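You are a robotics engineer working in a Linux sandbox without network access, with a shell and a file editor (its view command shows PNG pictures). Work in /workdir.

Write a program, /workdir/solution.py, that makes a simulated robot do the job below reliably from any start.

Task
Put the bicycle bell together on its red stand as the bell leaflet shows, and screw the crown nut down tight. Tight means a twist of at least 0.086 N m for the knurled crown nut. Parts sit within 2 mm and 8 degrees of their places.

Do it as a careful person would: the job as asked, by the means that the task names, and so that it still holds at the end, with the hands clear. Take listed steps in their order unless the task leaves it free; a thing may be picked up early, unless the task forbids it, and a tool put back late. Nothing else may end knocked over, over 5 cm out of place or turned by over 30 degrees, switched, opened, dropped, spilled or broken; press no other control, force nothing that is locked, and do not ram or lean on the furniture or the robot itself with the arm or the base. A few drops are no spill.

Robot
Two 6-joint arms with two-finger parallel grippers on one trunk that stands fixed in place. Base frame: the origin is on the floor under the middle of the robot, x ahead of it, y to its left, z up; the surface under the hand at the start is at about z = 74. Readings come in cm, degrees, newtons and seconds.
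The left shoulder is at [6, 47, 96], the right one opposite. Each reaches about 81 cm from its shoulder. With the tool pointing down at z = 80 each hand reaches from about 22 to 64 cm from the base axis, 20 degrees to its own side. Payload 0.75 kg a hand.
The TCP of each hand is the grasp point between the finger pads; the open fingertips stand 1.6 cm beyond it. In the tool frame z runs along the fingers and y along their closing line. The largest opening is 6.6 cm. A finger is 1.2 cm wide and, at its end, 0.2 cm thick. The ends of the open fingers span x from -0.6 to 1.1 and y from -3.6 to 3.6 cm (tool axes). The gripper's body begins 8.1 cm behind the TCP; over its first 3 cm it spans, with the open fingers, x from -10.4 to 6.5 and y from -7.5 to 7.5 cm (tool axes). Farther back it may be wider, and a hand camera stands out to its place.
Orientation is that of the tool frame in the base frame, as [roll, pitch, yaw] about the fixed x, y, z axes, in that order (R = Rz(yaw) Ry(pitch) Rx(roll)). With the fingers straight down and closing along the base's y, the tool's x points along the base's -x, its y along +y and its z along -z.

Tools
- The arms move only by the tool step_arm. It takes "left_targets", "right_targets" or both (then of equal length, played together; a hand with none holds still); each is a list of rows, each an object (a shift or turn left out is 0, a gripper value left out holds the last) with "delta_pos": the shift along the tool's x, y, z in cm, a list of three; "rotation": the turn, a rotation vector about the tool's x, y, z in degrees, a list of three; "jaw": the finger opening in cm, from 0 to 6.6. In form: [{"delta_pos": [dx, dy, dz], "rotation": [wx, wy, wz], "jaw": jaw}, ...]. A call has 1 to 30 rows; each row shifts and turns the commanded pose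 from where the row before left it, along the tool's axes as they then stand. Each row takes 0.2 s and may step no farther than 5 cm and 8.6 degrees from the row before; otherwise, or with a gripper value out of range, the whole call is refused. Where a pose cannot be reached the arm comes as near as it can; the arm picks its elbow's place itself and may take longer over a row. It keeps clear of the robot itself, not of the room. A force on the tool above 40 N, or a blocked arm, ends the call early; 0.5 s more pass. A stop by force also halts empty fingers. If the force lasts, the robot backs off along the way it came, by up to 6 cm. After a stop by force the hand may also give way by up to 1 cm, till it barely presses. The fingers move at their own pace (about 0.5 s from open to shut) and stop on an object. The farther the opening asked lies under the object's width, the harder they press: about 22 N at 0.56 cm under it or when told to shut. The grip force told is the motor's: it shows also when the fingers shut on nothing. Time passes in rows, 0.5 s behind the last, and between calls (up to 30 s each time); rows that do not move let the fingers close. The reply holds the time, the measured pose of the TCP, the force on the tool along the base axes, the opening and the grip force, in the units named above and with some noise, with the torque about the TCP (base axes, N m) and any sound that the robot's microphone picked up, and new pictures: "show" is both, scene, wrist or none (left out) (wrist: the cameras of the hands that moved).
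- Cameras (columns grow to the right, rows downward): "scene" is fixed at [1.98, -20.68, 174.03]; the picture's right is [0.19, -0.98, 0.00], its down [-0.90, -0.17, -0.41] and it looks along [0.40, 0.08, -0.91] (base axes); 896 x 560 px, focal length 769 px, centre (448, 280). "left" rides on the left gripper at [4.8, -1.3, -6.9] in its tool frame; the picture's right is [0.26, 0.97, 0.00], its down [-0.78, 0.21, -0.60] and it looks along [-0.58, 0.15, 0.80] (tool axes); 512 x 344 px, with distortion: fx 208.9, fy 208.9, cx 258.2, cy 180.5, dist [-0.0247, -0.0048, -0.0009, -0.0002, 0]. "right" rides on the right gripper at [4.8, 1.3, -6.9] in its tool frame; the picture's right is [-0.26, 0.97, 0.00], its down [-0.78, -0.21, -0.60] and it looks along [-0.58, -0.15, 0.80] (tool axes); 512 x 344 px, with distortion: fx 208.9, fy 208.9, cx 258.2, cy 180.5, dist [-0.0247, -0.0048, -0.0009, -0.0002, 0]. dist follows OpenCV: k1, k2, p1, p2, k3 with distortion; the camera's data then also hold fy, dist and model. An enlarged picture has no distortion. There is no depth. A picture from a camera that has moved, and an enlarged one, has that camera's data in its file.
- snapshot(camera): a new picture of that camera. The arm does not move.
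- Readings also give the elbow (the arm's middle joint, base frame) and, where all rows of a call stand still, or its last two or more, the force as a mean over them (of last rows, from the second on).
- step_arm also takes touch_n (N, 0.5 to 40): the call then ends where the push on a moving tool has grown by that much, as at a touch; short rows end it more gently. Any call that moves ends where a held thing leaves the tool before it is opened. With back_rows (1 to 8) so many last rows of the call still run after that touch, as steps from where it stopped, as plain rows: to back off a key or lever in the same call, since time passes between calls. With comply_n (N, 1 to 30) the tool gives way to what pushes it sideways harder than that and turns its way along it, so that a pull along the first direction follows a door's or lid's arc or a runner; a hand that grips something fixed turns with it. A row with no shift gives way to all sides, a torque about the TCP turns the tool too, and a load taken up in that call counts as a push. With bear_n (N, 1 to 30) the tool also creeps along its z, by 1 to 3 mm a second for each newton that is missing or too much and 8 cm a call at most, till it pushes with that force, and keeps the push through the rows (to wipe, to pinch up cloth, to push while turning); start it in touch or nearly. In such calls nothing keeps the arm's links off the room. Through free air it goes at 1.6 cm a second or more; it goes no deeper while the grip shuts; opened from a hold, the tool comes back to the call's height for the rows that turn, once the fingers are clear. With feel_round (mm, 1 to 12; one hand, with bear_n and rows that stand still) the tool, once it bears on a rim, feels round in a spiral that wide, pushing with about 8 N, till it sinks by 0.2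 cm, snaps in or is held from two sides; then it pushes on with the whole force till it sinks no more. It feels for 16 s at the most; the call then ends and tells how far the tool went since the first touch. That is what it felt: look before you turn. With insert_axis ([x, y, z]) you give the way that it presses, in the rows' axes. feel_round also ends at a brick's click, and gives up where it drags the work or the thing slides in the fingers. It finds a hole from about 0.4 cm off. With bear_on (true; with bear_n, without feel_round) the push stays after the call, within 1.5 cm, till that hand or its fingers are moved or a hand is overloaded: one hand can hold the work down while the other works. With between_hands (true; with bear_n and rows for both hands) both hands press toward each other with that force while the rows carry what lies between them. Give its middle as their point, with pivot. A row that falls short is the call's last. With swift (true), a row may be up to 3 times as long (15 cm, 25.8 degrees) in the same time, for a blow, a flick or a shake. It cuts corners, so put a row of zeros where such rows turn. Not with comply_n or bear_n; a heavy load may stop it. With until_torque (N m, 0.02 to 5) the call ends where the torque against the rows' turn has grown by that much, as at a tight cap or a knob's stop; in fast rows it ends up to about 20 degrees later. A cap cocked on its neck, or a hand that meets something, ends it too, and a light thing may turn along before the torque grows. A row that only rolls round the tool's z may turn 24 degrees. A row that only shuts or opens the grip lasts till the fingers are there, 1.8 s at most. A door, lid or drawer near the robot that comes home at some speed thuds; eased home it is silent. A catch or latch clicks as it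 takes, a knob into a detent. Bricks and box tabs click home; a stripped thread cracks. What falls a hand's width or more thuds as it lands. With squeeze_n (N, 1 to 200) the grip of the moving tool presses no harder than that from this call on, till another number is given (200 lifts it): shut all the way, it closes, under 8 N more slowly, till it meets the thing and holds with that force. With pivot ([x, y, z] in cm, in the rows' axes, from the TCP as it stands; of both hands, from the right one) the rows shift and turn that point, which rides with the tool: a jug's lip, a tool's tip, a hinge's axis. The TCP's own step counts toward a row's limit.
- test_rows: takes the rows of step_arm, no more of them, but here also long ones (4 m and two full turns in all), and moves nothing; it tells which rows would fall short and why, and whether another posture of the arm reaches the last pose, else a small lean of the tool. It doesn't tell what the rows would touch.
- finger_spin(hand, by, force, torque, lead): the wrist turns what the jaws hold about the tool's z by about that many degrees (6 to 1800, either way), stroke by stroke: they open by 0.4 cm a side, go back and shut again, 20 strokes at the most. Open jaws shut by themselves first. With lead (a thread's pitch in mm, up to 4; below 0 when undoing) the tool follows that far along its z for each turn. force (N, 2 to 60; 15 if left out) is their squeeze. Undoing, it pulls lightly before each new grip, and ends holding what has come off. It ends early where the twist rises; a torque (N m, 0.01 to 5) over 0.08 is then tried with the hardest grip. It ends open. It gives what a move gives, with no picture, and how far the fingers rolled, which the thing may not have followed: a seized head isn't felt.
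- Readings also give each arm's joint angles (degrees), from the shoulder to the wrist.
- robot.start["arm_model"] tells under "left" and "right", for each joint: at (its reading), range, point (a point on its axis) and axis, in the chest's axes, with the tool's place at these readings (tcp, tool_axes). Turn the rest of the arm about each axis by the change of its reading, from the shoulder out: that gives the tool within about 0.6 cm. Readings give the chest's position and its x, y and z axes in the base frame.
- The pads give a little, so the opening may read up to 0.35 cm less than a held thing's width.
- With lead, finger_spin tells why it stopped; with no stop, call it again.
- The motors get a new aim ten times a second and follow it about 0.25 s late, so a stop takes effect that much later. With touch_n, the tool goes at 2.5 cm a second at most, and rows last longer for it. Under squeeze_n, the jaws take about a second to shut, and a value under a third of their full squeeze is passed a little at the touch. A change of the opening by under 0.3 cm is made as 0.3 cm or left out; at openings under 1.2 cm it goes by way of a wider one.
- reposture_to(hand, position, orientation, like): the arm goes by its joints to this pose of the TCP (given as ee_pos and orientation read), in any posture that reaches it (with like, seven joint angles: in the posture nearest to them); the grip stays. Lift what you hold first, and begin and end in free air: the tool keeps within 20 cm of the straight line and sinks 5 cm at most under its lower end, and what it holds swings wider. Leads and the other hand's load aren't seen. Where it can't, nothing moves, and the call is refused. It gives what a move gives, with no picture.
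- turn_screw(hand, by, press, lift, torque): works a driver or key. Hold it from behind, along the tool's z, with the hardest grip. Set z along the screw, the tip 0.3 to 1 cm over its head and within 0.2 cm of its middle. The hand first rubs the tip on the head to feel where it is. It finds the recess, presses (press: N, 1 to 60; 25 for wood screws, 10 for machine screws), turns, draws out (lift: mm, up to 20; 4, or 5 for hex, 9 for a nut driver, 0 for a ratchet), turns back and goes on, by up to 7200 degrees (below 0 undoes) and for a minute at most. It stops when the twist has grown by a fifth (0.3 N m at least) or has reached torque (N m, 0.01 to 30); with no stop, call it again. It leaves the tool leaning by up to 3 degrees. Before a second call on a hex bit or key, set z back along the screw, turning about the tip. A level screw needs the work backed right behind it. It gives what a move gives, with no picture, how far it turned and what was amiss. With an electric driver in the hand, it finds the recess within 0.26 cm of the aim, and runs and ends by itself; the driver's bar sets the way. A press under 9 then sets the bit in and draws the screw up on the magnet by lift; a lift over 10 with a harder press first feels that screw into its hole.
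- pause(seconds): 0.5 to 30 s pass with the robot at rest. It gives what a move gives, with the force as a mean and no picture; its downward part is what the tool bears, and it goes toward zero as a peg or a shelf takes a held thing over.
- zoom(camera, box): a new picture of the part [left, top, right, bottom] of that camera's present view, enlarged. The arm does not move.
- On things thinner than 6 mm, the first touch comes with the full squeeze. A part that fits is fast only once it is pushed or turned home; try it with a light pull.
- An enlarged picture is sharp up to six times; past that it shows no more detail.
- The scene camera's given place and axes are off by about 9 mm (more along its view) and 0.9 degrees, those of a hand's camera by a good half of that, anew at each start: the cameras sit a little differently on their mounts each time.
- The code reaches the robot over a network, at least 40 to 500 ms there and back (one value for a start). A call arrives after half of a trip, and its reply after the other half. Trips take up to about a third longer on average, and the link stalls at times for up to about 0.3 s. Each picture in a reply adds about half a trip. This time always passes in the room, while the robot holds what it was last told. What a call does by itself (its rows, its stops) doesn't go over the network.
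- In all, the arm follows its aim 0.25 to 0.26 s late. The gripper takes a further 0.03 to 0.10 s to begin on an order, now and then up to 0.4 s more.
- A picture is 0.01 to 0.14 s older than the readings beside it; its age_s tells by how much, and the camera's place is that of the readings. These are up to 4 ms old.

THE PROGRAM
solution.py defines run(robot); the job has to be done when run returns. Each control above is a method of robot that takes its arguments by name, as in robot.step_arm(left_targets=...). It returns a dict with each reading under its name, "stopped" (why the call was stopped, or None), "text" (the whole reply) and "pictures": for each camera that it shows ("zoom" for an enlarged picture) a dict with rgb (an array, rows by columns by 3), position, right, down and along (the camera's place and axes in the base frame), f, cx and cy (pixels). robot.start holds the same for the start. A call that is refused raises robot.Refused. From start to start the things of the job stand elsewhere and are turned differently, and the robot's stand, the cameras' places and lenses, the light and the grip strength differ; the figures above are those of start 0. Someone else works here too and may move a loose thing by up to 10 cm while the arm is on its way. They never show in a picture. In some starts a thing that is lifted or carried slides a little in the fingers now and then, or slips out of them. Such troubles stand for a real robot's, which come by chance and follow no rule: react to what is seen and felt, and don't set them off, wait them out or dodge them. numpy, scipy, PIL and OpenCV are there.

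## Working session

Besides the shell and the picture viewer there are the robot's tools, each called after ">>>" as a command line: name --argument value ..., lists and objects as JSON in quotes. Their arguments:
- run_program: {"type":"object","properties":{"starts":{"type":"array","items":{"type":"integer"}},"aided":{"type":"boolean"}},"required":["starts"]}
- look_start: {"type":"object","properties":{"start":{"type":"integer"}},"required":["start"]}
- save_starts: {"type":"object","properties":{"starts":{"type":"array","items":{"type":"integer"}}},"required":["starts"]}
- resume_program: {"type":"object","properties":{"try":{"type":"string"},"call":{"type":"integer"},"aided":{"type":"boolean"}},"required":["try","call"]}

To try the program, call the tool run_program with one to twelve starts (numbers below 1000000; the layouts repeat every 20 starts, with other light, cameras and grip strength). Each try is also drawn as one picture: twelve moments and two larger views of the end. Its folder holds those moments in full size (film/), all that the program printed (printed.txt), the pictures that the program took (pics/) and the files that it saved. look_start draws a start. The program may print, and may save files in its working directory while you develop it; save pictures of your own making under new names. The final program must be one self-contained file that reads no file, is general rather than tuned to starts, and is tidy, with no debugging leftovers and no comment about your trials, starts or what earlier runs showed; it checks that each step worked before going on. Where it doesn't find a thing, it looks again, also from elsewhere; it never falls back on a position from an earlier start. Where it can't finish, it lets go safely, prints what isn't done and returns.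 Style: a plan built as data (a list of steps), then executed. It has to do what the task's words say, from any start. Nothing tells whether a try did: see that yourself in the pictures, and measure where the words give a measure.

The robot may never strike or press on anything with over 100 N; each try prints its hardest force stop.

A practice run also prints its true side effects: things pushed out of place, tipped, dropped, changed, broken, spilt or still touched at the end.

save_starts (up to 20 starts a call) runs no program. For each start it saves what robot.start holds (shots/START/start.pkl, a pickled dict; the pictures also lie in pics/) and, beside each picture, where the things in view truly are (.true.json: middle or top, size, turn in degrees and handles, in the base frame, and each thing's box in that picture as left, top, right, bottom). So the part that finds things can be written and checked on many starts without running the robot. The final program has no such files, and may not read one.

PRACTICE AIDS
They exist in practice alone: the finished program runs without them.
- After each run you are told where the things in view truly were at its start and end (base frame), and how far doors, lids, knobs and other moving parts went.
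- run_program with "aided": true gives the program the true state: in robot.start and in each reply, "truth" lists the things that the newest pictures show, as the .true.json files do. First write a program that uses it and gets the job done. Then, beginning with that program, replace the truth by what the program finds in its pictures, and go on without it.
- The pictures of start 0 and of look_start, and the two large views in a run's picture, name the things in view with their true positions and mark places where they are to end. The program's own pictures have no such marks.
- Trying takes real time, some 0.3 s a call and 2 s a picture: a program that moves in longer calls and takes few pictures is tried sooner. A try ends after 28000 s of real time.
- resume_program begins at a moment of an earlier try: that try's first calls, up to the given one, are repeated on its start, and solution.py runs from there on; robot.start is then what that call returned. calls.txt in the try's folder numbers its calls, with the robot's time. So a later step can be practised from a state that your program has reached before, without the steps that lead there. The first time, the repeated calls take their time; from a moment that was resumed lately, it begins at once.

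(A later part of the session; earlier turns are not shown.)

```bash
cd /workdir && cat dev/bench.py
```

```text
# ---------------------------------------------------------------- looking

# The share of a thing's edges that a picture has to show for it to count as seen.
SEEN = 0.25
# Where a part may come to rest on the stand.
ON_STAND = np.array([(0, 0, PLATE), (0, 0, 7.0), *((x, y, FOOT_TOP) for x in (-3, 3) for y in (-3, 3))])


def cells(xs, ys):
    """The spots of a grid that lie on the board or the open table."""
    spots = [(x, y, 0.0) for y in ys for x in xs if -28 < x < (18 if -5 < y < 16 else 14) and abs(y) < 45]
    spots = np.array(spots).reshape(-1, 3)
    return spots + np.outer(floor(spots), UP)


def come_to_rest(part, where):
    """The nearest pose in which a part can lie, and a bonus for how likely it is to lie so."""
    level = LEVELS[np.argmin(np.abs(LEVELS - where[2, 3]))]
    flat = slant(where) < 4 and abs(level - where[2, 3]) < 0.3
    if flat:
        where = spun(heading(where), (*where[:2, 3], level))
    points = apply(where, part.cloud)
    sunk = max(np.max(ground(points) - points[:, 2]), 0)
    return raised(where, sunk), 0.15 * flat + part.likelihood(where) - max(sunk - 0.15, 0)


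class Bench:
    """The arms, the parts, and what the hands' cameras tell about them.

    The drift is how far off the working arm found the stand when it last looked; it changes with the arm's posture."""

    def __init__(self, robot):
        self.room, self.parts, self.fitted = Room(), make_parts(), set()
        self.arms = {hand: Arm(robot, hand) for hand in ('left', 'right')}
        self.arm, self.drift, self.last_grip = self.arms['left'], pose(), None
        for part in self.parts.values():
            self.room.put(part, part.pose)

    def use(self, arm):
        """Only one arm is over the table at a time."""
        if arm is not self.arm:
            self.room.park(self.arm)
            self.arm = arm

    def cover(self, view, but=None, drift=pose()):
        """All that may hide a thing in a picture."""
        placed = [part.mesh.at(part.pose) for part in self.parts.values() if part is not but and part.pose is not None]
        meshes = [view.fingers, join([STAND, PEGS, *placed]).at(drift)]
        if self.arm.load:
            meshes.append(self.arm.load.mesh.at(view.hand @ self.arm.held))
        return join(meshes)

    def overlook(self, point, distance, angle=0, unlike=np.zeros(3)):
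        """Brings a camera to look at a point, at about this angle from the vertical and unlike a line of sight."""
        offsets = self.room.points()[::8] - point
        offsets = offsets[(offsets[:, 2] > 1.2) & (np.linalg.norm(offsets, axis=1) < 14)]
        outward = unit(point * (1, 1, 0)) * np.exp(-np.linalg.norm(point[:2]) / 10)
        ways = []
        for arm in self.arms.values():
            def cost(sight, q):
                blocked = np.any(np.sum(offsets ** 2, 1) - (sight @ offsets.T) ** 2 < 1.2, axis=-1)
                return (((np.degrees(np.arccos(sight[..., 2])) - angle) / (12 if angle else 32)) ** 2 + 2 * blocked
                        + sight @ (5 * unlike - 3 * outward) + 40 * np.maximum(sight @ unlike - 0.8, 0)
                        + np.maximum(50 - q[..., 2], 0) / 40 + np.abs(q[..., 3:] - arm.q[3:]).max(-1) / 300
                        + 0.8 * (arm is not self.arm))

            hand = self.room.vantage(arm, point, distance, cost)
            if hand is not None:
                ways.append((cost(unit((hand @ inverse(arm.palm))[:3, 3] - point), arm.joints_for(hand)), arm, hand))
        if ways:
            _, arm, hand = min(ways, key=lambda way: way[0])
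            self.use(arm)
            self.room.go(arm, hand, WIDEST)
        return bool(ways)

    # Finding parts

    def sees(self, spot):
        """Whether the camera has the ground around a spot in plain view."""
        view = View(self.arm.lens, self.arm.camera_at(self.arm.q))
        points = spot + 6 * np.c_[circle(8), np.zeros(8)]
        points = points[(np.abs(points[:, :2]) > (4.6, 6.6)).any(1) | (spot[2] > 1)]
        sight = view.eye - spot
        return (unit(sight)[2] > 0.8 and 20 < np.linalg.norm(sight) < 36
                and view.inside(view.project(points)[0], 25).all()
                and not view.hidden(points, fingers(self.arm.jaw).at(self.arm.pose) + STAND).any())

    def survey(self, spots):
        """A picture of the ground around each spot that a camera can get to."""
        _LOG['tag'] = 'survey'  #D
        spots, pictures = list(spots), []
        while spots:
            in_view = [self.sees(spot) for spot in spots]
            spot = spots.pop(np.argmax(in_view))
            if any(in_view) or self.overlook(spot, 27):
                pictures.append((self.arm.picture(spot, 17.5), spot))
        return pictures

    def follow_leads(self, part, pictures):
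        """Examines the places that look most like the part, till it is found."""
        leads, tried = [], []
        for view, spot in pictures:
            merits, poses = scan(view, part, spot, 4.2, 0.06, self.cover(view))
            middle = apply(poses[0], part.middle)
            sink = 0 if spot[2] > 1 else floor(middle) - spot[2]
            middle = view.on_level(view.project(middle)[0], middle[2] + sink)
            leads.append((merits[0], np.r_[middle[:2], spot[2] + sink]))
        leads.sort(key=lambda lead: -lead[0])
        note('leads', part.name, *['%.2f %s' % (m, p.round(1)) for m, p in leads[:5]])  #D
        for merit, spot in leads:
            if merit > 0.3 and len(tried) < 4 and all(np.linalg.norm(spot - other) > 1 for other in tried):
                tried.append(spot)
                if self.examine(part, spot):
                    for merit, other in leads if _LOG.get('false') else []:  #D
                        if np.linalg.norm(other - spot) > 6: where = part.pose; note('FALSE?'); self.examine(part, other); self.room.put(part, where); break  #D
                    return True
        return False

    def examine(self, part, spot, reach=1.0):
        """Looks closely at a spot from two sides, and notes the part's pose if it lies there."""
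        _LOG['tag'] = 'examine %s %.2f %.2f %.2f' % (part.name, *spot)  #D
        views, sight = [], np.zeros(3)
        point = spot + UP * part.middle[2]
        for _ in range(2):
            if not self.overlook(point, 16, 27, sight):
                return False
            views.append(self.arm.picture(point, 2.1 * part.radius + 2.2 * reach))
            sight = unit(views[-1].eye - point)
        covers = [self.cover(view, part) for view in views]
        merits, options = [], []
        for order in (slice(None), slice(None, None, -1)):
            merit, guesses = recognise(views[order][0], part, spot, reach, covers[order][0])
            merits.append(merit)
            upright = [spun(heading(guess), apply(guess, part.middle)) @ pose(-part.middle)
                       for guess in guesses if slant(guess) < 25]
            for guess, tilt in [(guess, 6) for guess in guesses] + [(guess, 0.05) for guess in upright[:1]]:
                where, matches = reconcile(views[order], covers[order], part, guess, tilt)
                where, bonus = come_to_rest(part, where)
                options.append((sum(map(rating, matches)) * (1 + bonus), min(match.score for match in matches), where))
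        _, score, where = max(options, key=lambda option: option[0])
        for v, c in zip(views, covers): show(v, part.mesh.at(where), '%s %.2f' % (part.name, score), c)  #D
        note('EXAMINE', part.name, 'merits', merits, 'score', score, apply(where, part.middle), 'tilt %d yaw %d' % (slant(where), heading(where)), 'low %.2f' % part.under(where)[2], 'sights %.2f' % (sight @ unit(views[0].eye - point)), '|', *['%.1f t%d z%.2f,' % (o[0], slant(o[2]), part.under(o[2])[2]) for o in sorted(options, key=lambda o: -o[0])[:5]]); spy(self.arm, part.name)  #D
        found = score > SEEN and score + np.mean(merits) > 0.71
        if found:
            self.room.put(part, where)
        return found

    def search(self, part):
        """Looks for a part where it last was, then around there, then all over the table."""
        if self.examine(part, part.spot, 1.8):
            return
        near = cells(*(part.spot[:2, None] + (-8, 0, 8)))
        if np.linalg.norm(part.spot[:2]) < 10:
            near = np.r_[near, ON_STAND]
        everywhere = np.r_[cells((-24, -16, -8, 0, 8, 13, 17), range(-44, 37, 8)), ON_STAND]
        for spots in (near, everywhere):
            if self.follow_leads(part, self.survey(spots)):
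                return
        raise Setback(f'the {part.name} was not found')

    # Measuring

    def match(self, part, guess, usual, unusual, drift=pose()):
        """Fits a part that lies about at the guess to a new picture."""
        middle = apply(guess, part.middle)
        view = self.arm.picture(middle, 2.1 * part.radius + 0.3 + 4 * unusual[0, 0] ** 0.5)
        match = refit(view, part.mesh, guess, usual + WOBBLE, unusual, self.cover(view, part, drift),
                      apply(guess, part.mouth), part.swings)
        show(view, part.mesh.at(match.pose), '%s %.2f' % (part.name, match.score), view.fingers)  #D
        note('look', part.name, _LOG['refit'], gap(match.pose, guess, middle))  #D
        return match

    def look_at(self, part, guess, usual, unusual):
        """Where the camera sees a part that lies about at the guess. If it doesn't, the part counts as lost."""
        match = self.match(part, guess, usual, unusual)
        if match.score < 0.7 * part.clarity:
            self.room.put(part, None)
            raise Setback(f'the {part.name} is not where it was expected')
        return match.pose

    def look_on_stand(self, part, guess, usual, unusual):
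        """Notes where a part lies on the stand, from pictures of both, and tells whether it was seen."""
        self.check_stand()
        match = self.match(part, self.drift @ guess, usual, unusual, self.drift)
        self.room.put(part, inverse(self.drift) @ match.pose if match.score > part.clarity else None)
        return part.pose is not None

    def check_load(self):
        """Measures how the part lies in the fingers, and tells how far its farthest point has moved."""
        arm, part = self.arm, self.arm.load
        view = arm.picture(apply(arm.pose @ arm.held, part.middle), 2.1 * part.radius + 1.0)
        view.camera = inverse(arm.palm)
        match = refit(view, part.mesh, arm.held, sigmas(0.06, 0.03, 0.06, 2, 3, 2), sigmas(0.2, 0.05, 0.25, 6, 10, 4),
                      fingers(arm.jaw), np.zeros(3), part.swings)
        show(view, part.mesh.at(match.pose), 'held %.2f' % match.score, fingers(arm.jaw))  #D
        note('held', part.name, _LOG['refit'], gap(match.pose, arm.held, np.zeros(3)), 'jaw', arm.jaw)  #D
        if match.score < SEEN:
            raise Setback(f'the {part.name} has shifted in the fingers')
        moved = np.linalg.norm(apply(match.pose, part.cloud) - apply(arm.held, part.cloud), axis=1).max()
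        arm.held = match.pose
        return moved

    def check_stand(self):
        """Measures the drift. A stand that has slid takes the world along."""
        arm = self.arm
        hidden = self.parts['dome'] in (arm.load, *self.fitted)
        for span in (12, 20) if hidden else (7.5, 16):
            view = arm.picture(BELL - 0.8 * UP, span)
            cover, usual = self.cover(view), arm.doubt(arm.q, BELL) + 2 * WOBBLE
            match = refit(view, STAND, pose(), usual, sigmas(0.4, 0.4, 0, 0, 0, 2), cover, BELL)
            show(view, STAND.at(match.pose), 'stand %.2f' % match.score, cover)  #D
            note('drift', _LOG['refit'], gap(match.pose, pose(), BELL))  #D
            if match.score > 0.3:
                break
        else:
            raise Setback('the stand is not where it was')
        self.drift, slide = match.pose, spun(heading(match.pose), apply(match.pose, BELL) * (1, 1, 0))
        if np.linalg.norm(slide[:2, 3]) > 0.25 or abs(heading(slide)) > 1.5:
            note('STAND SLID')  #D
            self.drift = inverse(slide) @ match.pose
            for each in self.arms.values():
                each.world = inverse(slide) @ each.world
            for part in self.parts.values():
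                if part.pose is not None and part not in self.fitted:
                    self.room.put(part, inverse(slide) @ part.pose)
```

```bash
cd /workdir && sed -n 1,270p dev/job.py
```

```text
# ---------------------------------------------------------------- handling the parts

SQUEEZE = 10
# The twist of a tight nut and that of the wrist's own friction, in N m, and the height of the nut on the dome.
TIGHT, IDLE_TWIST, NUT_HOME = 0.086, 0.035, 8.9
# The highest cost of a way to a seat that is still worth trying. A way to the board may cost twice as much.
AWKWARD = 25.0
# The heights over the board from which a part may be let go.
REST_HEIGHTS = np.array([0.05, 0.2, 0.4])

Way = namedtuple('Way', 'cost arm grip target')


def crowding(clearance):
    return np.where(clearance < 0.04, np.inf, (np.maximum(0.3 - clearance, 0) / 0.2) ** 2)


class Seat:
    """A part's place and yaw, the heights of the pin ends that its mouth has to pass, and how far it may drop and sink.

    A part that sits on a pin of another one names that carrier and the pin's end on it. One with wide eyes may lean."""

    def __init__(self, name, place, tips, yaw=0.0, drop=0.3, sink=0.2, carrier=None, pin_end=None, leans=(0,)):
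        self.name, self.pose, self.tips, self.sink = name, spun(yaw, place), np.array(tips), sink
        self.carrier, self.pin_end = carrier, pin_end
        self.heights, self.leans = np.geomspace(0.08, drop, 5), np.array(leans)


class Job(Bench):
    # Planning

    def target(self, seat):
        """The seat's pose, following the carrier's pin where there is one."""
        if seat.carrier is None:
            return seat.pose
        end = apply(self.parts[seat.carrier.name].pose, seat.pin_end)[:2]
        if seat.name != 'spring':
            return pose((*end, seat.pose[2, 3]))
        x, y = SPRING_PIN - end
        return spun(np.degrees(np.arctan2(y, x)), (*(end + SPRING_PIN) / 2, seat.pose[2, 3]))

    def free_spots(self, part):
        """A few places on the board with room for a part, and their costs, which are low where both hands reach."""
        spots = cells(range(-11, 10, 2), range(-20, 21, 2))
        things = self.room.points([part.name])
        room = cKDTree(things[things[:, 2] > 0.1, :2]).query(spots[:, :2])[0] - part.radius
        reach = np.max([np.linalg.norm((spots - arm.shoulder)[:, :2], axis=1) for arm in self.arms.values()], axis=0)
        costs = np.maximum(3.5 - room, 0) ** 2 + np.clip((reach - 56) / 4, 0, 3) + RNG.uniform(0, 0.3, len(spots))
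        chosen = []
        for k in np.argsort(costs):
            if len(chosen) < 4 and all(np.linalg.norm(spots[k] - spots[other]) > 7 for other in chosen):
                chosen.append(k)
        return spots[chosen], costs[chosen]

    def rests(self, part):
        """Poses in which to put a part down, and their costs, which are high where it won't fall upright."""
        spots, costs = self.free_spots(part)
        tilts = np.arange(-174, 181, 6)
        lying = np.r_[about(0, tilts), about(1, tilts)] @ pose(-part.middle)
        lying = pose(np.outer(-apply(lying, part.cloud)[..., 2].min(1), UP)) @ lying
        targets = pose(spots)[:, None, None] @ about(2, all_round(12) + RNG.uniform(0, 30))[:, None] @ lying
        costs = costs[:, None, None] + np.interp(slant(targets), (0, 36, 54, 180), (0, 5, 11, 18))
        return targets.reshape(-1, 4, 4), costs.ravel()

    def taking(self, part, grip):
        """The cost of the room that the fingers have around a part, and how far they should be open."""
        hand, width = part.pose @ part.grips[grip], part.widths[grip]
        if gripper_distance(apply(inverse(part.grips[grip]), part.cloud), width + 0.2, width + 1).min() < 0:
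            return np.inf, None
        hands = np.array([drawn_back(hand, height) for height in (0, 1, 3)])
        return min((crowding(self.room.clearance(hands, width, width + spare, [part.name]).min()) + cost, width + spare)
                   for spare, cost in ((0.9, 0), (0.6, 1), (0.35, 4)))

    def letting_go(self, part, hand, width, heights):
        """The cost of letting go at this pose of the hand or a little higher, and how much higher."""
        hands = pose(np.outer(heights, UP)) @ hand
        clearance = self.room.clearance(hands, width, width + part.slack, [part.name])
        costs = crowding(clearance) + (np.maximum(0.17 - clearance, 0) / 0.06) ** 2 + 4 * heights
        return costs.min(), heights[costs.argmin()]

    def grips_for(self, arm, part):
        """The grips that an arm may use on a part: their numbers, poses, widths, and what each costs at the least."""
        if arm.load:
            return [None], inverse(arm.held)[None], np.array([arm.width]), np.zeros(1)
        hands = part.pose @ part.grips
        costs = (part.costs + part.grudges + 0.6 * arm.strain(hands) + 0.3 * (arm is not self.arm)
                 + ((180 - slant(hands)) / 50) ** 2 + (arm.obliquity(hands) / 50) ** 2
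                 + np.where(headroom(hands, part.widths.min()) < 0, np.inf, 0))
        numbers = np.flatnonzero(costs < 2 * AWKWARD)
        return numbers, part.grips[numbers], part.widths[numbers], costs[numbers]

    def best_way(self, part, targets, costs, heights, watch):
        """The cheapest way to take a part to one of the targets. To watch is to want the camera right over it."""
        best, picks, places = Way(AWKWARD if watch else 2 * AWKWARD, None, None, None), {None: 0}, {}
        for arm in [self.arm] if self.arm.load else self.arms.values():
            numbers, grips, widths, fetching = self.grips_for(arm, part)
            pairs = np.argwhere(targets[:, 2, :3] @ grips[:, :3, 2].T < -0.55)
            least = costs[pairs[:, 0]] + fetching[pairs[:, 1]]
            order = np.argsort(least)
            for first in range(0, len(order), 5000):
                batch = order[first:first + 5000]
                batch = batch[least[batch] + [picks.get(numbers[grip], 0) for grip in pairs[batch, 1]] < best.cost]
                if least[order[first]] >= best.cost:
                    break
                hands = targets[pairs[batch, 0]] @ grips[pairs[batch, 1]]
                totals = (least[batch] + arm.strain(hands) + watch * (arm.obliquity(hands) / 20) ** 2
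                          + np.where(headroom(raised(hands, heights[-1]), widths.min()) < 0, np.inf, 0))
                for k in np.argsort(totals):
                    if totals[k] >= best.cost:
                        break
                    target, grip = pairs[batch[k]]
                    if numbers[grip] not in picks:
                        picks[numbers[grip]] = self.taking(part, numbers[grip])[0]
                    cost, key = totals[k] + picks[numbers[grip]], (*np.round(hands[k, :3], 2).ravel(), widths[grip])
                    if cost < best.cost and key not in places:
                        places[key] = self.letting_go(part, hands[k], widths[grip], heights)[0]
                    if cost + places.get(key, 0) < best.cost:
                        best = Way(cost + places[key], arm, numbers[grip], targets[target])
        note('way', part.name, 'seat' if watch else 'rest', float(best.cost), *(() if best.arm is None else (best.arm.hand, 'tilt %d' % slant(best.target), best.target[:2, 3])))  #D
        return best if best.arm else None

    def way_to_seat(self, seat):
        part = self.parts[seat.name]
        targets = self.target(seat) @ part.twins[:, None] @ about(0, seat.leans)
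        costs = np.tile((seat.leans / 9) ** 2, part.turns)
        return self.best_way(part, targets.reshape(-1, 4, 4), costs, seat.heights, True)

    def way_to_rest(self, part):
        return self.best_way(part, *self.rests(part), REST_HEIGHTS, False)

    def choose(self, seat, detour):
        """The way to the seat, or to the board if that is cheaper even with the cost of a detour; and which it is."""
        part = self.parts[seat.name]
        direct = self.way_to_seat(seat)
        relay = None if direct and direct.cost < detour else self.way_to_rest(part)
        if relay and not (direct and direct.cost < relay.cost + detour):
            return relay, False
        if direct is None:
            self.room.put(part, None)
            part.grudges[:] = 0
            raise Setback(f'there is no way to move the {part.name}')
        return direct, True

    # Acting

    def grasp(self, part, way):
        arm, hand, width = way.arm, part.grips[way.grip], part.widths[way.grip]
        self.use(arm)
        self.last_grip = part, way.grip
        _LOG['tag'] = 'pick ' + part.name  #D
        opening = self.taking(part, way.grip)[1]
        tilt, height = (0.5, 0.04) if slant(part.pose) < 1 else (3, 0.1)
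        self.room.go(arm, drawn_back(part.pose @ hand, 3.0), opening)
        note('pick', part.name, arm.hand, 'q', arm.q.round(), 'w', width, 'tool z', hand[:3, 2], 'y', hand[:3, 1])  #D
        seen = self.look_at(part, part.pose, sigmas(0.12, 0.12, height, tilt, tilt, 3),
                            sigmas(0.3, 0.3, height, tilt, tilt, 6))
        if part.apart(seen, part.pose) > 15:
            self.room.put(part, seen)
            raise Setback(f'the {part.name} has moved')
        arm.shift(drawn_back(seen @ hand, 0.45))
        arm.halt()
        seen = self.look_at(part, seen, sigmas(0.05, 0.05, height / 2, tilt / 2, tilt / 2, 1),
                            sigmas(0.15, 0.15, height, tilt, tilt, 4))
        arrived = arm.settle(seen @ hand, 0.07, 0.05, rounds=25) < 0.35
        held = inverse(arm.pose) @ seen
        self.room.put(part, None)
        if arrived:
            arm.grip(0, squeeze_n=SQUEEZE)
            arm.wait(1.0)
        note('gripped', part.name, arm.jaw, arm.reply[arm.hand + '_grip_force'], gap(inverse(arm.pose) @ seen, held, np.zeros(3)))  #D
        if not (arrived and max(width - 0.45, 0.3) < arm.jaw < width + 0.15):
            arm.grip(opening)
            raise Setback(f'the fingers missed the {part.name}')
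        arm.load, arm.held, arm.width = part, held, width

    def pick(self, part, way):
        self.grasp(part, way)
        self.arm.shift(raised(self.arm.pose, max(10.2 - part.spot[2], 2) if part.spot[2] > 6 else 2), 0.15)
        self.arm.halt()
        self.check_load()

    def release(self):
        """Lets go and draws the hand back."""
        arm, part = self.arm, self.arm.load
        self.room.put(part, arm.pose @ arm.held)
        arm.load = None
        arm.grip(arm.width + part.slack)
        note('released', arm.jaw, gap(arm.pose @ arm.held, part.pose, part.pose[:3, 3]))  #D
        arm.shift(drawn_back(arm.pose, max(10.5 - arm.pose[2, 3], 2) if arm.pose[2, 3] > 6 else 2), 0.25)

    def lay_down(self):
        """Puts the held part on the board, as nearly upright as the hand can."""
        arm, part = self.arm, self.arm.load
        _LOG['tag'] = 'lay ' + part.name  #D
        way = self.way_to_rest(part)
        if way is None:
            raise Setback(f'there is no way to put the {part.name} down')
        hand = way.target @ inverse(arm.held)
        hand = raised(hand, self.letting_go(part, hand, arm.width, REST_HEIGHTS)[1])
        self.room.go(arm, raised(hand, 1.5))
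        arm.shift(raised(hand, 0.3))
        arm.settle(hand, 0.3, 0.06, slides=2, rounds=12)
        arm.picture(apply(way.target, part.middle), 2.1 * part.radius + 2)  #D
        self.release()
        self.room.put(part, None)
        part.spot[2] = 0

    def hover(self, seat):
        """Holds the part over its seat, and returns its pose there and the height to let go from."""
        arm, part = self.arm, self.arm.load
        for _ in range(4):
            way = self.way_to_seat(seat)
            if way is None:
                break
            target = way.target
            self.room.go(arm, raised(target @ inverse(arm.held), seat.tips[0] - apply(target, part.mouth)[2] + 0.9))
            self.check_stand()
            moved = self.check_load()
            cost, height = self.letting_go(part, target @ inverse(arm.held), arm.width, seat.heights)
            note('hover q', arm.q.round(), 'oblique %d' % arm.obliquity(arm.pose), 'release', height, float(cost), 'moved', moved)  #D
            if moved < 0.3 and cost < AWKWARD:
                return target, height
        raise Setback(f'the {part.name} lies badly in the fingers')

    def bring(self, goal, across, along, **options):
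        """Brings the held part to a pose over the stand, minding its mouth above all."""
        arm = self.arm
        hand, mouth = self.drift @ goal @ inverse(arm.held), apply(arm.held, arm.load.mouth)
        return arm.settle(hand, across, along, mouth, **options)

    def mouth_off(self, goal):
        """How far the held part's mouth is from where it would be at that pose, as seen right now."""
        arm = self.arm
        self.check_stand()
        self.check_load()
        return apply(arm.pose @ arm.held, arm.load.mouth) - apply(self.drift @ goal, arm.load.mouth)

    def engage(self, target, tip, across):
        """Lowers the part's mouth over the end of a pin, and tells whether it went freely."""
        rise = tip - apply(target, self.arm.load.mouth)[2]
        above, below = raised(target, rise + 0.25), raised(target, rise - 0.25)
        for _ in range(3):
            self.bring(above, across, 0.1)
            miss = self.mouth_off(above)
            note('above', miss)  #D
            if np.linalg.norm(miss[:2]) < across + 0.04:
                break
        self.bring(below, 1.5 * across, 0.06, slides=0 if across < 0.1 else 2)
        miss = self.mouth_off(below)
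        note('engaged', miss)  #D
        return miss[2] < 0.18 and np.linalg.norm(miss[:2]) < 0.2

    def insert(self, seat):
        arm, part = self.arm, self.arm.load
        _LOG['tag'] = 'insert ' + part.name  #D
        for _ in range(3):
            target, height = self.hover(seat)
            if (all(self.engage(target, tip, 0.04 if tip == seat.tips[-1] else 0.1) for tip in seat.tips)
                    and self.bring(raised(target, height), 0.15, 0.08, slides=2, rounds=15) < 0.35):
                arm.picture(apply(target, part.middle), 2.1 * part.radius + 1)  #D
                self.release()
                self.room.put(part, self.target(seat))
                return
            arm.shift(raised(arm.pose, seat.tips[0] - seat.tips[-1] + 0.9))
        raise Setback(f'the {part.name} does not go onto its pin')

    def inspect(self, seat):
        """Checks from the side that a part sits in its place, and from elsewhere if it doesn't seem to."""
```

```bash
cd /workdir && sed -n 271,530p dev/job.py
```

```text
        part = self.parts[seat.name]
        _LOG['tag'] = 'inspect ' + part.name  #D
        guess, sight = part.pose, np.zeros(3)
        point = apply(guess, part.middle)
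        for _ in range(2):
            self.overlook(point, 14, 42, sight)
            seen = self.look_on_stand(part, guess, sigmas(0.04, 0.04, 0.08, 2, 2, 5), sigmas(0.1, 0.1, 0.4, 6, 6, 8))
            note('INSPECT', part.name, self.miss(seat) if seen else 'UNSEEN'); spy(self.arm, part.name)  #D
            if seen and self.is_seated(seat):
                return
            sight = unit(self.arm.camera_at(self.arm.q)[:3, 3] - point)
        raise Setback(f'the {part.name} does not sit in its place')

    def miss(self, seat):
        """The step from a part's place to where it is thought to be."""
        part, target = self.parts[seat.name], self.target(seat)
        return gap(part.nearest_twin(part.pose, target), target, target[:3, 3])

    def is_seated(self, seat):
        miss = self.miss(seat)
        return (np.linalg.norm(miss[:2]) < 0.2 and -seat.sink < miss[2] < 0.2 and np.linalg.norm(miss[3:5]) < 11
                and (abs(miss[5]) < 8 or not seat.carrier))

    def straighten(self, seat, allowed=3):
        """Checks a part on its pin, and turns it there for as long as it points off by more than is allowed."""
        part = self.parts[seat.name]
        if part.pose is None or not self.is_seated(seat):
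            self.room.put(part, seat.pose)
        for limit in np.linspace(allowed, 6.5, 6):
            self.inspect(seat)
            angle = self.miss(seat)[5]
            if abs(angle) < limit:
                return
            way = self.best_way(part, part.pose @ about(2, [np.clip(-angle, -25, 25)]), np.zeros(1), seat.heights, True)
            if way is None:
                continue
            self.grasp(part, way)
            arm = self.arm
            where = part.nearest_twin(arm.pose @ arm.held, seat.pose)
            step = np.r_[0, 0, 0.03, 0, 0, np.clip(wrap(heading(seat.pose) - heading(where)), -28, 28)]
            note('STRAIGHTEN', part.name, step)  #D
            goal = nudge(step, where[:3, 3]) @ arm.pose
            try:
                arm.shift(goal, 0.1)
                arm.settle(goal, 0.15, 0.12, apply(arm.held, part.mouth), slides=2, rounds=8)
            finally:
                self.release()
        raise Setback(f'the {part.name} points the wrong way')

    def back_off(self):
        """Notes a part that has left the fingers, lets go of what isn't meant to be held, and lifts the hand clear."""
        arm = self.arm
        if self.last_grip:
            Part.shun(*self.last_grip)
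            self.last_grip = None
        arm.wait(1.0)
        if arm.load and arm.jaw < 0.55 * arm.width:
            spot = arm.load.under(arm.pose @ arm.held)
            spot[2] = ground(spot)
            arm.load.spot, arm.load = spot, None
            note('DROPPED', spot)  #D
        if arm.squeeze > 2 and not arm.load:
            arm.grip(arm.jaw + 0.8)
        if arm.pose[2, 3] < 12:
            arm.shift(drawn_back(arm.pose, 3))
            arm.halt()

    # Steps of the plan

    def make_room(self):
        for arm in self.arms.values():
            arm.halt()
            self.room.park(arm)

    def calibrate(self, hand):
        _LOG['tag'] = 'cal'  #D
        self.use(self.arms[hand])
        calibrate(self.arm, self.room)
        find_fingertips(self.arm, self.room)

    def take_stock(self, *names):
        """Finds the parts that lie about. One that isn't found now is searched for when its turn comes."""
        pictures = self.survey(cells((-12, -4, 4, 12), range(-32, 25, 8)))
        for name in names:
            self.follow_leads(self.parts[name], pictures)

    def mount(self, seat):
        """Takes a part from wherever it lies to its seat, by way of the board if it has to be turned over."""
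        part = self.parts[seat.name]
        note('=====', part.name)  #D
        for detour in (7, 10, 14, 18, 25):
            if self.arm.load:
                self.lay_down()
            if part.pose is None:
                self.search(part)
            if self.is_seated(seat):
                break
            way, direct = self.choose(seat, detour)
            self.pick(part, way)
            if direct:
                self.insert(seat)
                break
        else:
            raise Setback(f'the {part.name} does not come to lie upright')
        if part.turns > 2 or seat.carrier:
            self.inspect(seat)
        else:
            self.straighten(seat)
        self.fitted.add(part)

    def sight_nut(self):
        """Where the arm sees the nut on its thread, and how high it stands there."""
        nut = self.parts['nut']
        if not self.look_on_stand(nut, pose(UP * nut.pose[2, 3]), sigmas(0.03, 0.03, 0.1, 0.3, 0.3, 5),
                                  sigmas(0.15, 0.15, 0.2, 0, 0, 4)):
            raise Setback('the nut is not on its thread')
        note('NUT', nut.pose[:3, 3]); spy(self.arm, 'nut', 'dome', 'stand')  #D
        return (self.drift @ nut.pose)[:3, 3], nut.pose[2, 3]

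    def take_nut(self, hand, squeeze):
        """Grips the nut, aiming a little low, since turning makes the hand climb."""
        arm = self.arm
        arm.settle(hand, 0.07, 0.08, rounds=12)
        aim, play = arm.chain.holding(arm.q)
        arm.take_aim(aim + 0.35 * play * (0, 1, 1, 0, 0, 0))
        arm.grip(0, squeeze_n=squeeze)

    def run_down(self, point, low):
        """One long stroke with a light grip. It returns whether the nut resisted, and the twists of free turning."""
        arm, twists = self.arm, []
        self.take_nut(arm.wrench(point, -155), 15 if low else 9)
        axis, jaw = apply(inverse(arm.pose), point), arm.jaw
        for _ in range(15 if low else 6):
            free = arm.spin(20, 5, until_torque=0.04) if low else arm.spin(52, 11, until_torque=0.05)
            moved = apply(arm.pose, axis) - point
            note('   spun', free, arm.twist, arm.jaw, moved)  #D
            if not free or np.linalg.norm(moved[:2]) > 0.25 or abs(arm.jaw - jaw) > 0.12:
                return True, twists
            if not low:
                twists.append(arm.twist)
            if abs(moved[2]) > 0.2:
                break
        return False, twists

    def pull_tight(self, point):
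        """One short, slow stroke with the hardest grip. It returns the highest twist that lasted."""
        arm, twists = self.arm, []
        self.take_nut(arm.wrench(point, -10) @ pose((-0.3, 0, 0)), 200)
        for _ in range(6):
            arm.spin(4, 2)
            twists.append(arm.twist)
        note('   hard', twists, arm.jaw, arm.reply[arm.hand + '_grip_force'])  #D
        arm.halt()
        return np.mean(sorted(twists)[-2:])

    def screw_down(self, seat):
        """Runs the nut down, then pulls it well past tight, or as far past as the fingers can before they slip."""
        nut = self.parts[seat.name]
        if nut.pose is None:
            self.mount(seat)
        _LOG['tag'] = 'screw'  #D
        self.use(min(self.arms.values(), key=lambda arm: np.linalg.norm(arm.shoulder)))
        arm, resisted, idle, pulls = self.arm, False, [IDLE_TWIST], []
        start = arm.wrench(UP * (nut.pose[2, 3] + 0.42), -155)
        self.room.go(arm, raised(start, 2), 2.6)
        arm.shift(raised(start, 0.3))
        for _ in range(45):
            arm.spin((-10 if resisted else -155) - arm.q[5] - arm.errors[5], 22)
            arm.halt()
            point, height = self.sight_nut()
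            low = height < NUT_HOME + 0.15
            try:
                if resisted:
                    pull = self.pull_tight(point + 0.42 * UP) - np.mean(idle)
                    resisted = low and pull > 0.045
                    pulls += [pull] if low else []
                    note('PULL', len(pulls), pull, np.mean(pulls[-3:] or 0), height, 'idle', np.mean(idle))  #D
                    firm = sum(each > 0.075 for each in pulls)
                    if firm > 2 and np.mean(pulls[-3:]) > max(0.145 - 0.005 * firm, TIGHT):
                        return
                else:
                    resisted, twists = self.run_down(point + 0.42 * UP, low)
                    idle += twists
            finally:
                arm.grip(2.6)
        raise Setback('the nut does not get tight')

    def withdraw(self):
        self.back_off()
        if self.arm.load:
            self.lay_down()
        self.room.park(self.arm)


# ---------------------------------------------------------------- the plan

LEVER_SEAT = Seat('lever', (*LEVER_PIN, PLATE), [7.08], yaw=-136.3)
SPRING_SEAT = Seat('spring', (-0.09, -1.61, 6.45), [7.07], drop=0.35, carrier=LEVER_SEAT, pin_end=(*EAR_PIN, 0.7),
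                   leans=range(-12, 13, 3))
GEAR_SEAT = Seat('gear', (*GEAR_PIN, PLATE), [7.08], yaw=8.2, drop=0.5)
PINION_SEAT = Seat('pinion', (0, 0, 6.49), [9.7, 8.75], yaw=12.9, drop=1.2)
ROTOR_SEAT = Seat('rotor', (0, 0, 7.11), [9.7, 8.75], yaw=90, drop=0.6)
FIRST_RING_SEAT = Seat('first ring', (0, 1.5, 7.36), [7.96], carrier=ROTOR_SEAT, pin_end=(1.5, 0, 0.7))
SECOND_RING_SEAT = Seat('second ring', (0, -1.5, 7.36), [7.96], carrier=ROTOR_SEAT, pin_end=(-1.5, 0, 0.7))
DOME_SEAT = Seat('dome', (0, 0, 6.7), [9.7], drop=0.5)
NUT_SEAT = Seat('nut', (0, 0, 9.38), [9.7], drop=0.08, sink=0.8)

# Each step is its name, the method that does it, and that method's arguments.
PLAN = [
    ('make room', Job.make_room),
    ('calibrate the left arm', Job.calibrate, 'left'),
    ('calibrate the right arm', Job.calibrate, 'right'),
    ('find the loose parts', Job.take_stock, 'dome', 'lever', 'nut', 'spring'),
    ('fit the lever', Job.mount, LEVER_SEAT),
    ('fit the spring', Job.mount, SPRING_SEAT),
    ('check the lever', Job.straighten, LEVER_SEAT, 4),
    ('fit the gear', Job.mount, GEAR_SEAT),
    ('fit the pinion', Job.mount, PINION_SEAT),
    ('check the lever again', Job.straighten, LEVER_SEAT, 5),
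    ('fit the rotor', Job.mount, ROTOR_SEAT),
    ('fit the first ring', Job.mount, FIRST_RING_SEAT),
    ('check the rotor', Job.straighten, ROTOR_SEAT),
    ('fit the second ring', Job.mount, SECOND_RING_SEAT),
    ('check the rotor again', Job.straighten, ROTOR_SEAT),
    ('check the lever once more', Job.straighten, LEVER_SEAT, 5),
    ('fit the dome', Job.mount, DOME_SEAT),
    ('start the nut', Job.mount, NUT_SEAT),
    ('screw the nut down tight', Job.screw_down, NUT_SEAT),
    ('clear the hands', Job.withdraw),
]


def attempt(job, name, action, *arguments, tries=20):
    """Tries a step till it works, backing off after trouble of any kind, and tells whether it did."""
    for number in range(tries):
        try:
            if number:
                job.back_off()
            action(job, *arguments)
            return True
        except Exception as trouble:
            note('SETBACK', name, str(trouble)[:200])  #D
            if not isinstance(trouble, Setback): import traceback; note(traceback.format_exc())  #D
            print(f'Setback ({name}): {str(trouble)[:80]}')
    return False


def run(robot):
    job = Job(robot)
    for number, step in enumerate(PLAN):
        save(job, number)  #D
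        if not attempt(job, *step):
            attempt(job, *PLAN[-1])
            print('Not done:', ', '.join(name for name, *_ in PLAN[number:-1]))
            return
    print('The bell is put together and its nut is tight.')
```

```bash
cd /workdir && grep -h "fingers \[" runs/038_start7*/printed.txt | head -40; grep -n "fingers" runs/038_start710/printed.txt | head; cat t0.py | head -40; cat tools.py 2>/dev/null | head -60; cat dev/dbg.py
```

```text
import os,sys; sys.path.insert(0,'/workdir')
from m import *
os.makedirs('/tmp/w',exist_ok=True)
for f in ('dbg','arm','kit','find','room','cal','bench','job'): exec(open('/workdir/dev/%s.py'%f).read())
def note(*a): print(*['%.3f'%x if isinstance(x,float) else x for x in a])
def show(*a): pass
P=make_parts()
def inhand(v):
    w=View(v.d,inverse(v.hand)@v.camera); w.n=v.n; w.jaw=v.jaw; return w
LOG=_LOG
import tools; tools._LOG=_LOG
import pickle,sys,time,glob,os
exec(open('/workdir/dev/geo.py').read()); exec(open('/workdir/dev/vis.py').read())
np.set_printoptions(precision=3, suppress=True, linewidth=200)
from mont import mont
def loadviews(run):
    V={}
    for d in pickle.load(open(run+'/log.pkl','rb')):
        d['rgb']=cv2.imread(run+'/'+d['name']+'.png')[:,:,::-1].copy()
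        U,_,W=np.linalg.svd(np.stack([d['right'],d['down'],d['along']],1))
        v=View(d,pose(d['position'],U@W)); v.d=d; v.read=v.camera.copy(); V[d['name']]=v
    return V
def overlay(v,mesh,cover=None,k=2,crop=None,text='',gain=1.):
    im=cv2.resize(np.clip(v.rgb[:,:,::-1]*float(gain),0,255).astype(np.uint8),None,fx=k,fy=k,interpolation=cv2.INTER_CUBIC)
    P=v.outline(mesh,cover,4./k*1.5)[0]; uv=(v.project(P)[0]+.5)*k-.5
    for p in uv: cv2.circle(im,tuple(np.round(p*4).astype(int)),3,(0,255,0),-1,cv2.LINE_AA,2)
    if crop is not None:
        c=(uv.min(0)+uv.max(0))/2 if len(uv) else np.array(im.shape[1::-1])/2
        im=cv2.getRectSubPix(im,crop,(float(c[0]),float(c[1])))
    cv2.putText(im,text,(4,16),0,.55,(0,255,255),1,cv2.LINE_AA)
    return im
def bundle(groups,build,par,free,widths=(3,2,1.5,1,1),prior=.1,cover=None):
    """groups: [views, pose, spread]; refines shape parameters and one pose for each group"""
    par=dict(par)
    for width in widths:
        M=build(par); Ms=[build({**par,k:par[k]+1e-4}) for k in free]
        n=len(free); H=np.eye(n)/prior**2; g=np.zeros(n); blocks=[]
        for G in groups:
            views,T,spread=G[:3]; A=[];B=[];W=[];Y=[]
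            for v in views:
                P,N,w,e,sh=v.outline(M.at(T),cover(v) if cover else None,3.)
                if not len(P): continue
                off,cl=v.steps(P,N,int(3*width)+2); near=cl*np.exp(-.5*(off/width)**2); tot=near.sum(1)
                R=v.rates(P,N,T[:3,3]); pt=lambda m:m.edges[e,0]*(1-sh[:,None])+m.edges[e,1]*sh[:,None]
                A.append(np.stack([np.sum(((pt(m)-pt(M))/1e-4)@T[:3,:3].T*R[:,:3],1) for m in Ms],1)); B.append(R*spread)
                W.append(w*tot/(tot+.25)); Y.append((near*off).sum(1)/(tot+1e-9))
            A,B,W,Y=map(np.concatenate,(A,B,W,Y)); C=np.linalg.inv((B.T*W)@B+np.eye(6)); AB=(A.T*W)@B
            H+=(A.T*W)@A-AB@C@AB.T; g+=A.T@(W*Y)-AB@C@(B.T@(W*Y)); blocks.append((C,AB,B.T@(W*Y)))
        d=np.linalg.solve(H,g)
        for k,x in zip(free,d): par[k]+=x
        for G,(C,AB,b) in zip(groups,blocks): G[1]=nudge(G[2]*(C@(b-AB.T@d)),G[1][:3,3])@G[1]
    sd=np.sqrt(np.diag(np.linalg.inv(H)))
    print(', '.join('%s=%.3f(%d)'%(k,par[k],s*1000) for k,s in zip(free,sd)))
    return par
def general(par,free,items,widths,verbose=True):
    """items: (view, build(par)->mesh in the view's world, cover(par) or None); free: {name: sigma}"""
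    par=dict(par); p0=dict(par); keys=list(free); sg=np.array([free[k] for k in keys])
    for width in widths:
        H=np.diag(1/sg**2); g=np.array([p0[k]-par[k] for k in keys])/sg**2; sc=[]
        for v,build,cover,*dep in items:
            M=build(par); P,N,w,e,sh=v.outline(M,cover(par) if cover else None,3.)
            if not len(P): continue
            off,cl=v.steps(P,N,int(2.5*width)+2); near=cl*np.exp(-.5*(off/width)**2); tot=near.sum(1)
            R=v.rates(P,N,np.zeros(3))[:,:3]; pt=lambda m:m.edges[e,0]*(1-sh[:,None])+m.edges[e,1]*sh[:,None]
            A=np.stack([np.sum((pt(build({**par,k:par[k]+1e-4}))-pt(M))/1e-4*R,1) if (not dep or dep[0](k)) else np.zeros(len(P)) for k in keys],1)
            W=w*tot/(tot+.25)/max(1,width/2)**2; Y=(near*off).sum(1)/(tot+1e-9)
            H+=(A.T*W)@A; g+=A.T@(W*Y); sc.append((w*near.max(1)).sum()/w.sum())
        for k,x in zip(keys,np.linalg.solve(H,g)): par[k]+=x
    sd=np.sqrt(np.diag(np.linalg.inv(H)))
    if verbose: print(np.round(sc,2)); print(', '.join('%s=%.3f(%d)'%(k,par[k],s*1000) for k,s in zip(keys,sd) if not k.startswith('_')))
    return par
import pickle, time  #D
np.set_printoptions(precision=3, suppress=True, linewidth=220)  #D
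_LOG = {'false': False, 'n': 0, 't': 0.0, 'cpu': time.process_time()}  #D
def note(*a):  #D
    with open('log.txt', 'a') as f: print('[%d %d]' % (_LOG['t'], time.process_time() - _LOG['cpu']), *['%.3f' % x if isinstance(x, float) else np.round(x, 3) if isinstance(x, (list, np.ndarray)) and len(x) and not isinstance(x[0], (str, tuple)) else x for x in a], file=f)  #D
def record(arm, view):  #D
    _LOG['n'] += 1; view.n = _LOG['n']  #D
    with open('views.pkl', 'ab') as f: pickle.dump(dict(n=view.n, png=cv2.imencode('.png', view.rgb)[1], f=view.f, cx=view.centre[0] + .5, cy=view.centre[1] + .5, camera=view.camera, q=view.q, hand=view.hand, jaw=arm.jaw, arm=arm.hand, t=arm.time, tag=_LOG.get('tag', '')), f)  #D
def trace(arm):  #D
    _LOG['t'] = arm.time  #D
    with open('trace.pkl', 'ab') as f: pickle.dump((arm.hand, arm.time, np.array(arm.aim), arm.q, arm.jaw, arm.reply[arm.hand + '_contact_force'], arm.reply[arm.hand + '_grip_force'], _LOG.get('tag', ''), arm.reply[arm.hand + '_moment']), f)  #D
def show(view, meshes, text='', cover=None):  #D
    im = cv2.resize(view.rgb[:, :, ::-1], None, fx=1.5, fy=1.5, interpolation=cv2.INTER_CUBIC)  #D
    for mesh, col in zip(meshes if isinstance(meshes, list) else [meshes], ((0, 255, 0), (0, 0, 255), (255, 255, 0), (255, 0, 255))):  #D
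        for p in (view.project(view.outline(mesh, cover, 5.)[0])[0] + .5) * 1.5 - .5: cv2.circle(im, tuple(np.round(p * 4).astype(int)), 3, col, -1, cv2.LINE_AA, 2)  #D
    cv2.putText(im, '%d t%d %s' % (view.n, _LOG['t'], text), (4, 40), 0, .7, (0, 255, 255), 2, cv2.LINE_AA)  #D
    _LOG['s'] = _LOG.get('s', 0) + 1; cv2.imwrite('s%03d.jpg' % _LOG['s'], im)  #D
def spy(arm, *names):  #D
    if 'truth' not in arm.robot.start: return  #D
    T = arm.robot.snapshot(camera=arm.hand)['truth']  #D
    for t in T + arm.robot.start['truth']:  #D
        if t['name'] == 'bell stand': _LOG.setdefault('S', np.array(t['centre']) * (1, 1, 0) + (0, 0, 74.9))  #D
    for t in T:  #D
        if any(n.split()[-1] == t['name'].split()[-1] for n in names): note('      truth', t['name'], np.array(t['centre']) - _LOG.get('S', 0), 'yaw', t['yaw'], 'tilt', t['tilt'])  #D
def save(job, number):  #D
    note('## step', number, 'calls', _LOG.get('calls'))  #D
    pickle.dump(({h: {k: v for k, v in a.__dict__.items() if k not in ('robot', 'load', 'chain', 'reply')} | {'chain_': a.chain.__dict__} for h, a in job.arms.items()}, job.arm.hand, {n: (p.pose, p.spot) for n, p in job.parts.items()}, [p.name for p in job.fitted], _LOG.get('S')), open('state%02d.pkl' % number, 'wb'))  #D
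```

```bash
cd /workdir && grep -h " fingers \[" runs/03[78]_start*/log.txt | awk '{print}' | head -60; grep -n "def stream" -A25 tools.py; grep -n "def views" -A15 tools.py
```

```text
[101 2] fingers [ 0.045  0.17   0.058  0.006 -0.401  0.059] [0.944 0.81  0.831 0.905]
[191 4] fingers [-0.457  0.086  0.182 -0.25  -0.674 -0.134] [0.921 0.878 0.882 0.898]
[99 3] fingers [-0.289 -0.23   0.087  0.317 -0.017  0.238] [0.931 0.87  0.874 0.923]
[186 4] fingers [ 0.192  0.193 -0.722 -0.546 -0.858 -0.566] [0.965 0.873 0.881 0.949]
[92 3] fingers [ 0.346  0.47  -0.188  0.086 -0.051  0.022] [0.946 0.857 0.859 0.922]
[176 4] fingers [-0.502 -0.298 -0.024  0.1    0.051  0.674] [0.961 0.866 0.867 0.949]
[87 2] fingers [ 0.501 -0.324  0.093  0.378 -0.782  0.1  ] [0.933 0.854 0.882 0.909]
[167 3] fingers [-0.722 -0.087  0.448  0.082 -0.225 -0.522] [0.963 0.874 0.885 0.946]
[87 2] fingers [-0.212 -0.144 -0.282  0.512 -0.743  0.42 ] [0.912 0.827 0.837 0.891]
[166 4] fingers [-0.381 -0.151  0.097 -0.883 -0.662  0.066] [0.916 0.785 0.817 0.867]
[96 2] fingers [ 0.84  -0.356 -0.474  0.919 -0.103 -0.613] [0.924 0.706 0.74  0.87 ]
[184 4] fingers [-0.588  0.108  0.368 -0.289 -1.278  0.317] [0.885 0.804 0.809 0.879]
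[92 3] fingers [ 0.117  0.343  0.353 -0.339  0.165  0.39 ] [0.97  0.734 0.746 0.893]
[175 4] fingers [ 0.31   0.128 -0.371  0.08  -0.438 -0.381] [0.976 0.883 0.891 0.951]
[93 2] fingers [-0.236 -0.053  0.544  0.298 -0.444 -0.148] [0.927 0.808 0.827 0.896]
[178 4] fingers [ 0.435  0.068  0.079 -0.397 -0.118 -0.132] [0.978 0.774 0.81  0.911]
[106 4] fingers [-0.29  -0.059  0.498 -0.025 -0.033  0.012] [0.909 0.886 0.893 0.897]
[201 8] fingers [ 0.016 -0.4   -0.02  -0.37  -0.833  0.132] [0.965 0.864 0.867 0.947]
[89 2] fingers [ 0.229 -0.296 -0.881  0.229 -0.822  0.355] [0.958 0.841 0.856 0.945]
[170 4] fingers [ 0.574  0.532 -0.834  0.11  -0.49  -0.468] [0.972 0.832 0.861 0.922]
[90 2] fingers [-0.387  0.303 -0.129  0.458 -0.259  0.078] [0.933 0.821 0.821 0.918]
[171 3] fingers [ 0.394  0.655 -0.372 -0.388 -0.285 -0.505] [0.937 0.871 0.884 0.927]
[105 2] fingers [ 0.327 -0.061 -0.045  0.594 -1.01   0.428] [0.96  0.887 0.899 0.939]
[196 4] fingers [-0.328 -0.28   0.024 -0.503 -0.266  0.171] [0.936 0.897 0.899 0.921]
[89 5] fingers [-0.055 -0.385  0.224 -0.334 -0.211 -0.132] [0.913 0.832 0.838 0.894]
[167 8] fingers [ 0.204  0.161 -0.203 -0.667 -0.743 -0.49 ] [0.955 0.757 0.769 0.925]
[90 3] fingers [ 0.281  0.09  -0.8    0.176 -1.17  -0.185] [0.933 0.8   0.813 0.89 ]
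[172 6] fingers [-0.193 -0.184 -0.378 -0.268 -0.434 -0.543] [0.891 0.867 0.879 0.867]
[91 4] fingers [-0.636 -0.151  0.434  0.369 -0.404 -0.152] [0.919 0.745 0.768 0.869]
[175 10] fingers [ 0.475  0.073 -0.197 -0.556 -0.427 -0.472] [0.943 0.871 0.877 0.917]
[99 3] fingers [-0.084 -0.026  0.484  0.243 -0.508 -0.213] [0.956 0.726 0.779 0.869]
[190 6] fingers [-0.155  0.156  0.113 -0.301  0.132 -0.176] [0.966 0.855 0.869 0.923]
[95 4] fingers [ 0.559  0.388  0.151 -0.482 -0.351 -0.137] [0.925 0.528 0.57  0.851]
[103 5] fingers [ 0.569  0.382  0.127 -0.465 -0.377 -0.176] [0.929 0.713 0.725 0.907]
[189 8] fingers [ 0.317 -0.169  0.112 -0.255 -0.298 -0.226] [0.949 0.695 0.719 0.883]
[104 3] fingers [ 1.046 -0.037 -0.244 -0.298 -0.08  -0.26 ] [0.398 0.132 0.136 0.365]
[113 4] fingers [ 0.943  0.136  0.022 -0.163 -0.689  0.746] [0.43  0.12  0.125 0.44 ]
[123 4] fingers [ 0.962 -0.471 -0.048 -0.165  0.09  -0.69 ] [0.537 0.244 0.244 0.529]
[215 7] fingers [ 1.22  -0.272 -0.714 -0.09  -0.209 -0.246] [0.95  0.761 0.804 0.853]
[308 11] fingers [ 0.023 -0.087  0.298 -0.36  -0.498  0.129] [0.973 0.855 0.859 0.951]
[91 3] fingers [ 0.246 -0.049  0.461  0.362 -0.575 -0.199] [0.937 0.852 0.872 0.901]
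[174 6] fingers [-0.274  0.246  0.153  0.15  -0.671  0.072] [0.959 0.864 0.874 0.938]
[89 3] fingers [-0.044 -0.197 -0.416  0.277 -0.524  0.404] [0.946 0.842 0.86  0.897]
[168 6] fingers [ 0.105 -0.2   -0.926 -0.138 -0.279 -0.094] [0.878 0.873 0.88  0.84 ]
[99 7] fingers [ 0.069  0.247 -0.368  0.047 -0.275  0.052] [0.928 0.876 0.879 0.91 ]
[188 12] fingers [-0.393 -0.222  0.468  0.138 -0.149 -0.59 ] [0.956 0.882 0.885 0.931]
[90 4] fingers [-0.781  0.021  0.74   0.523 -0.315 -0.525] [0.969 0.86  0.879 0.94 ]
[167 7] fingers [-0.802  0.292  0.696 -0.526 -0.479  0.054] [0.908 0.885 0.891 0.888]
[94 7] fingers [ 0.082 -0.14  -0.066  0.574  0.17   0.365] [0.886 0.854 0.862 0.875]
[178 14] fingers [ 0.202 -0.189 -0.047  0.373 -0.699  0.344] [0.956 0.881 0.894 0.929]
[100 4] fingers [-0.076  0.86  -0.206 -0.547 -0.577 -0.199] [0.959 0.862 0.871 0.905]
[190 7] fingers [ 0.087  0.135 -0.133 -0.216 -0.661 -0.658] [0.952 0.84  0.847 0.942]
64:def stream(path):
65-    out=[]
66-    with open(path,'rb') as f:
67-        while True:
68-            try: out.append(pickle.load(f))
69-            except EOFError: return out
70-def views(run):
71-    V={}
72-    for d in stream(run+'/views.pkl'):
73-        d['rgb']=cv2.imdecode(d['png'],1); v=View(d,d['camera']); v.d=d; v.n=d['n']; v.tag=d['tag']; v.q=d['q']; v.hand=d['hand']; v.jaw=d['jaw']; v.t=d.get('t',0); V[v.n]=v
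74-    return V
70:def views(run):
71-    V={}
72-    for d in stream(run+'/views.pkl'):
73-        d['rgb']=cv2.imdecode(d['png'],1); v=View(d,d['camera']); v.d=d; v.n=d['n']; v.tag=d['tag']; v.q=d['q']; v.hand=d['hand']; v.jaw=d['jaw']; v.t=d.get('t',0); V[v.n]=v
74-    return V
```

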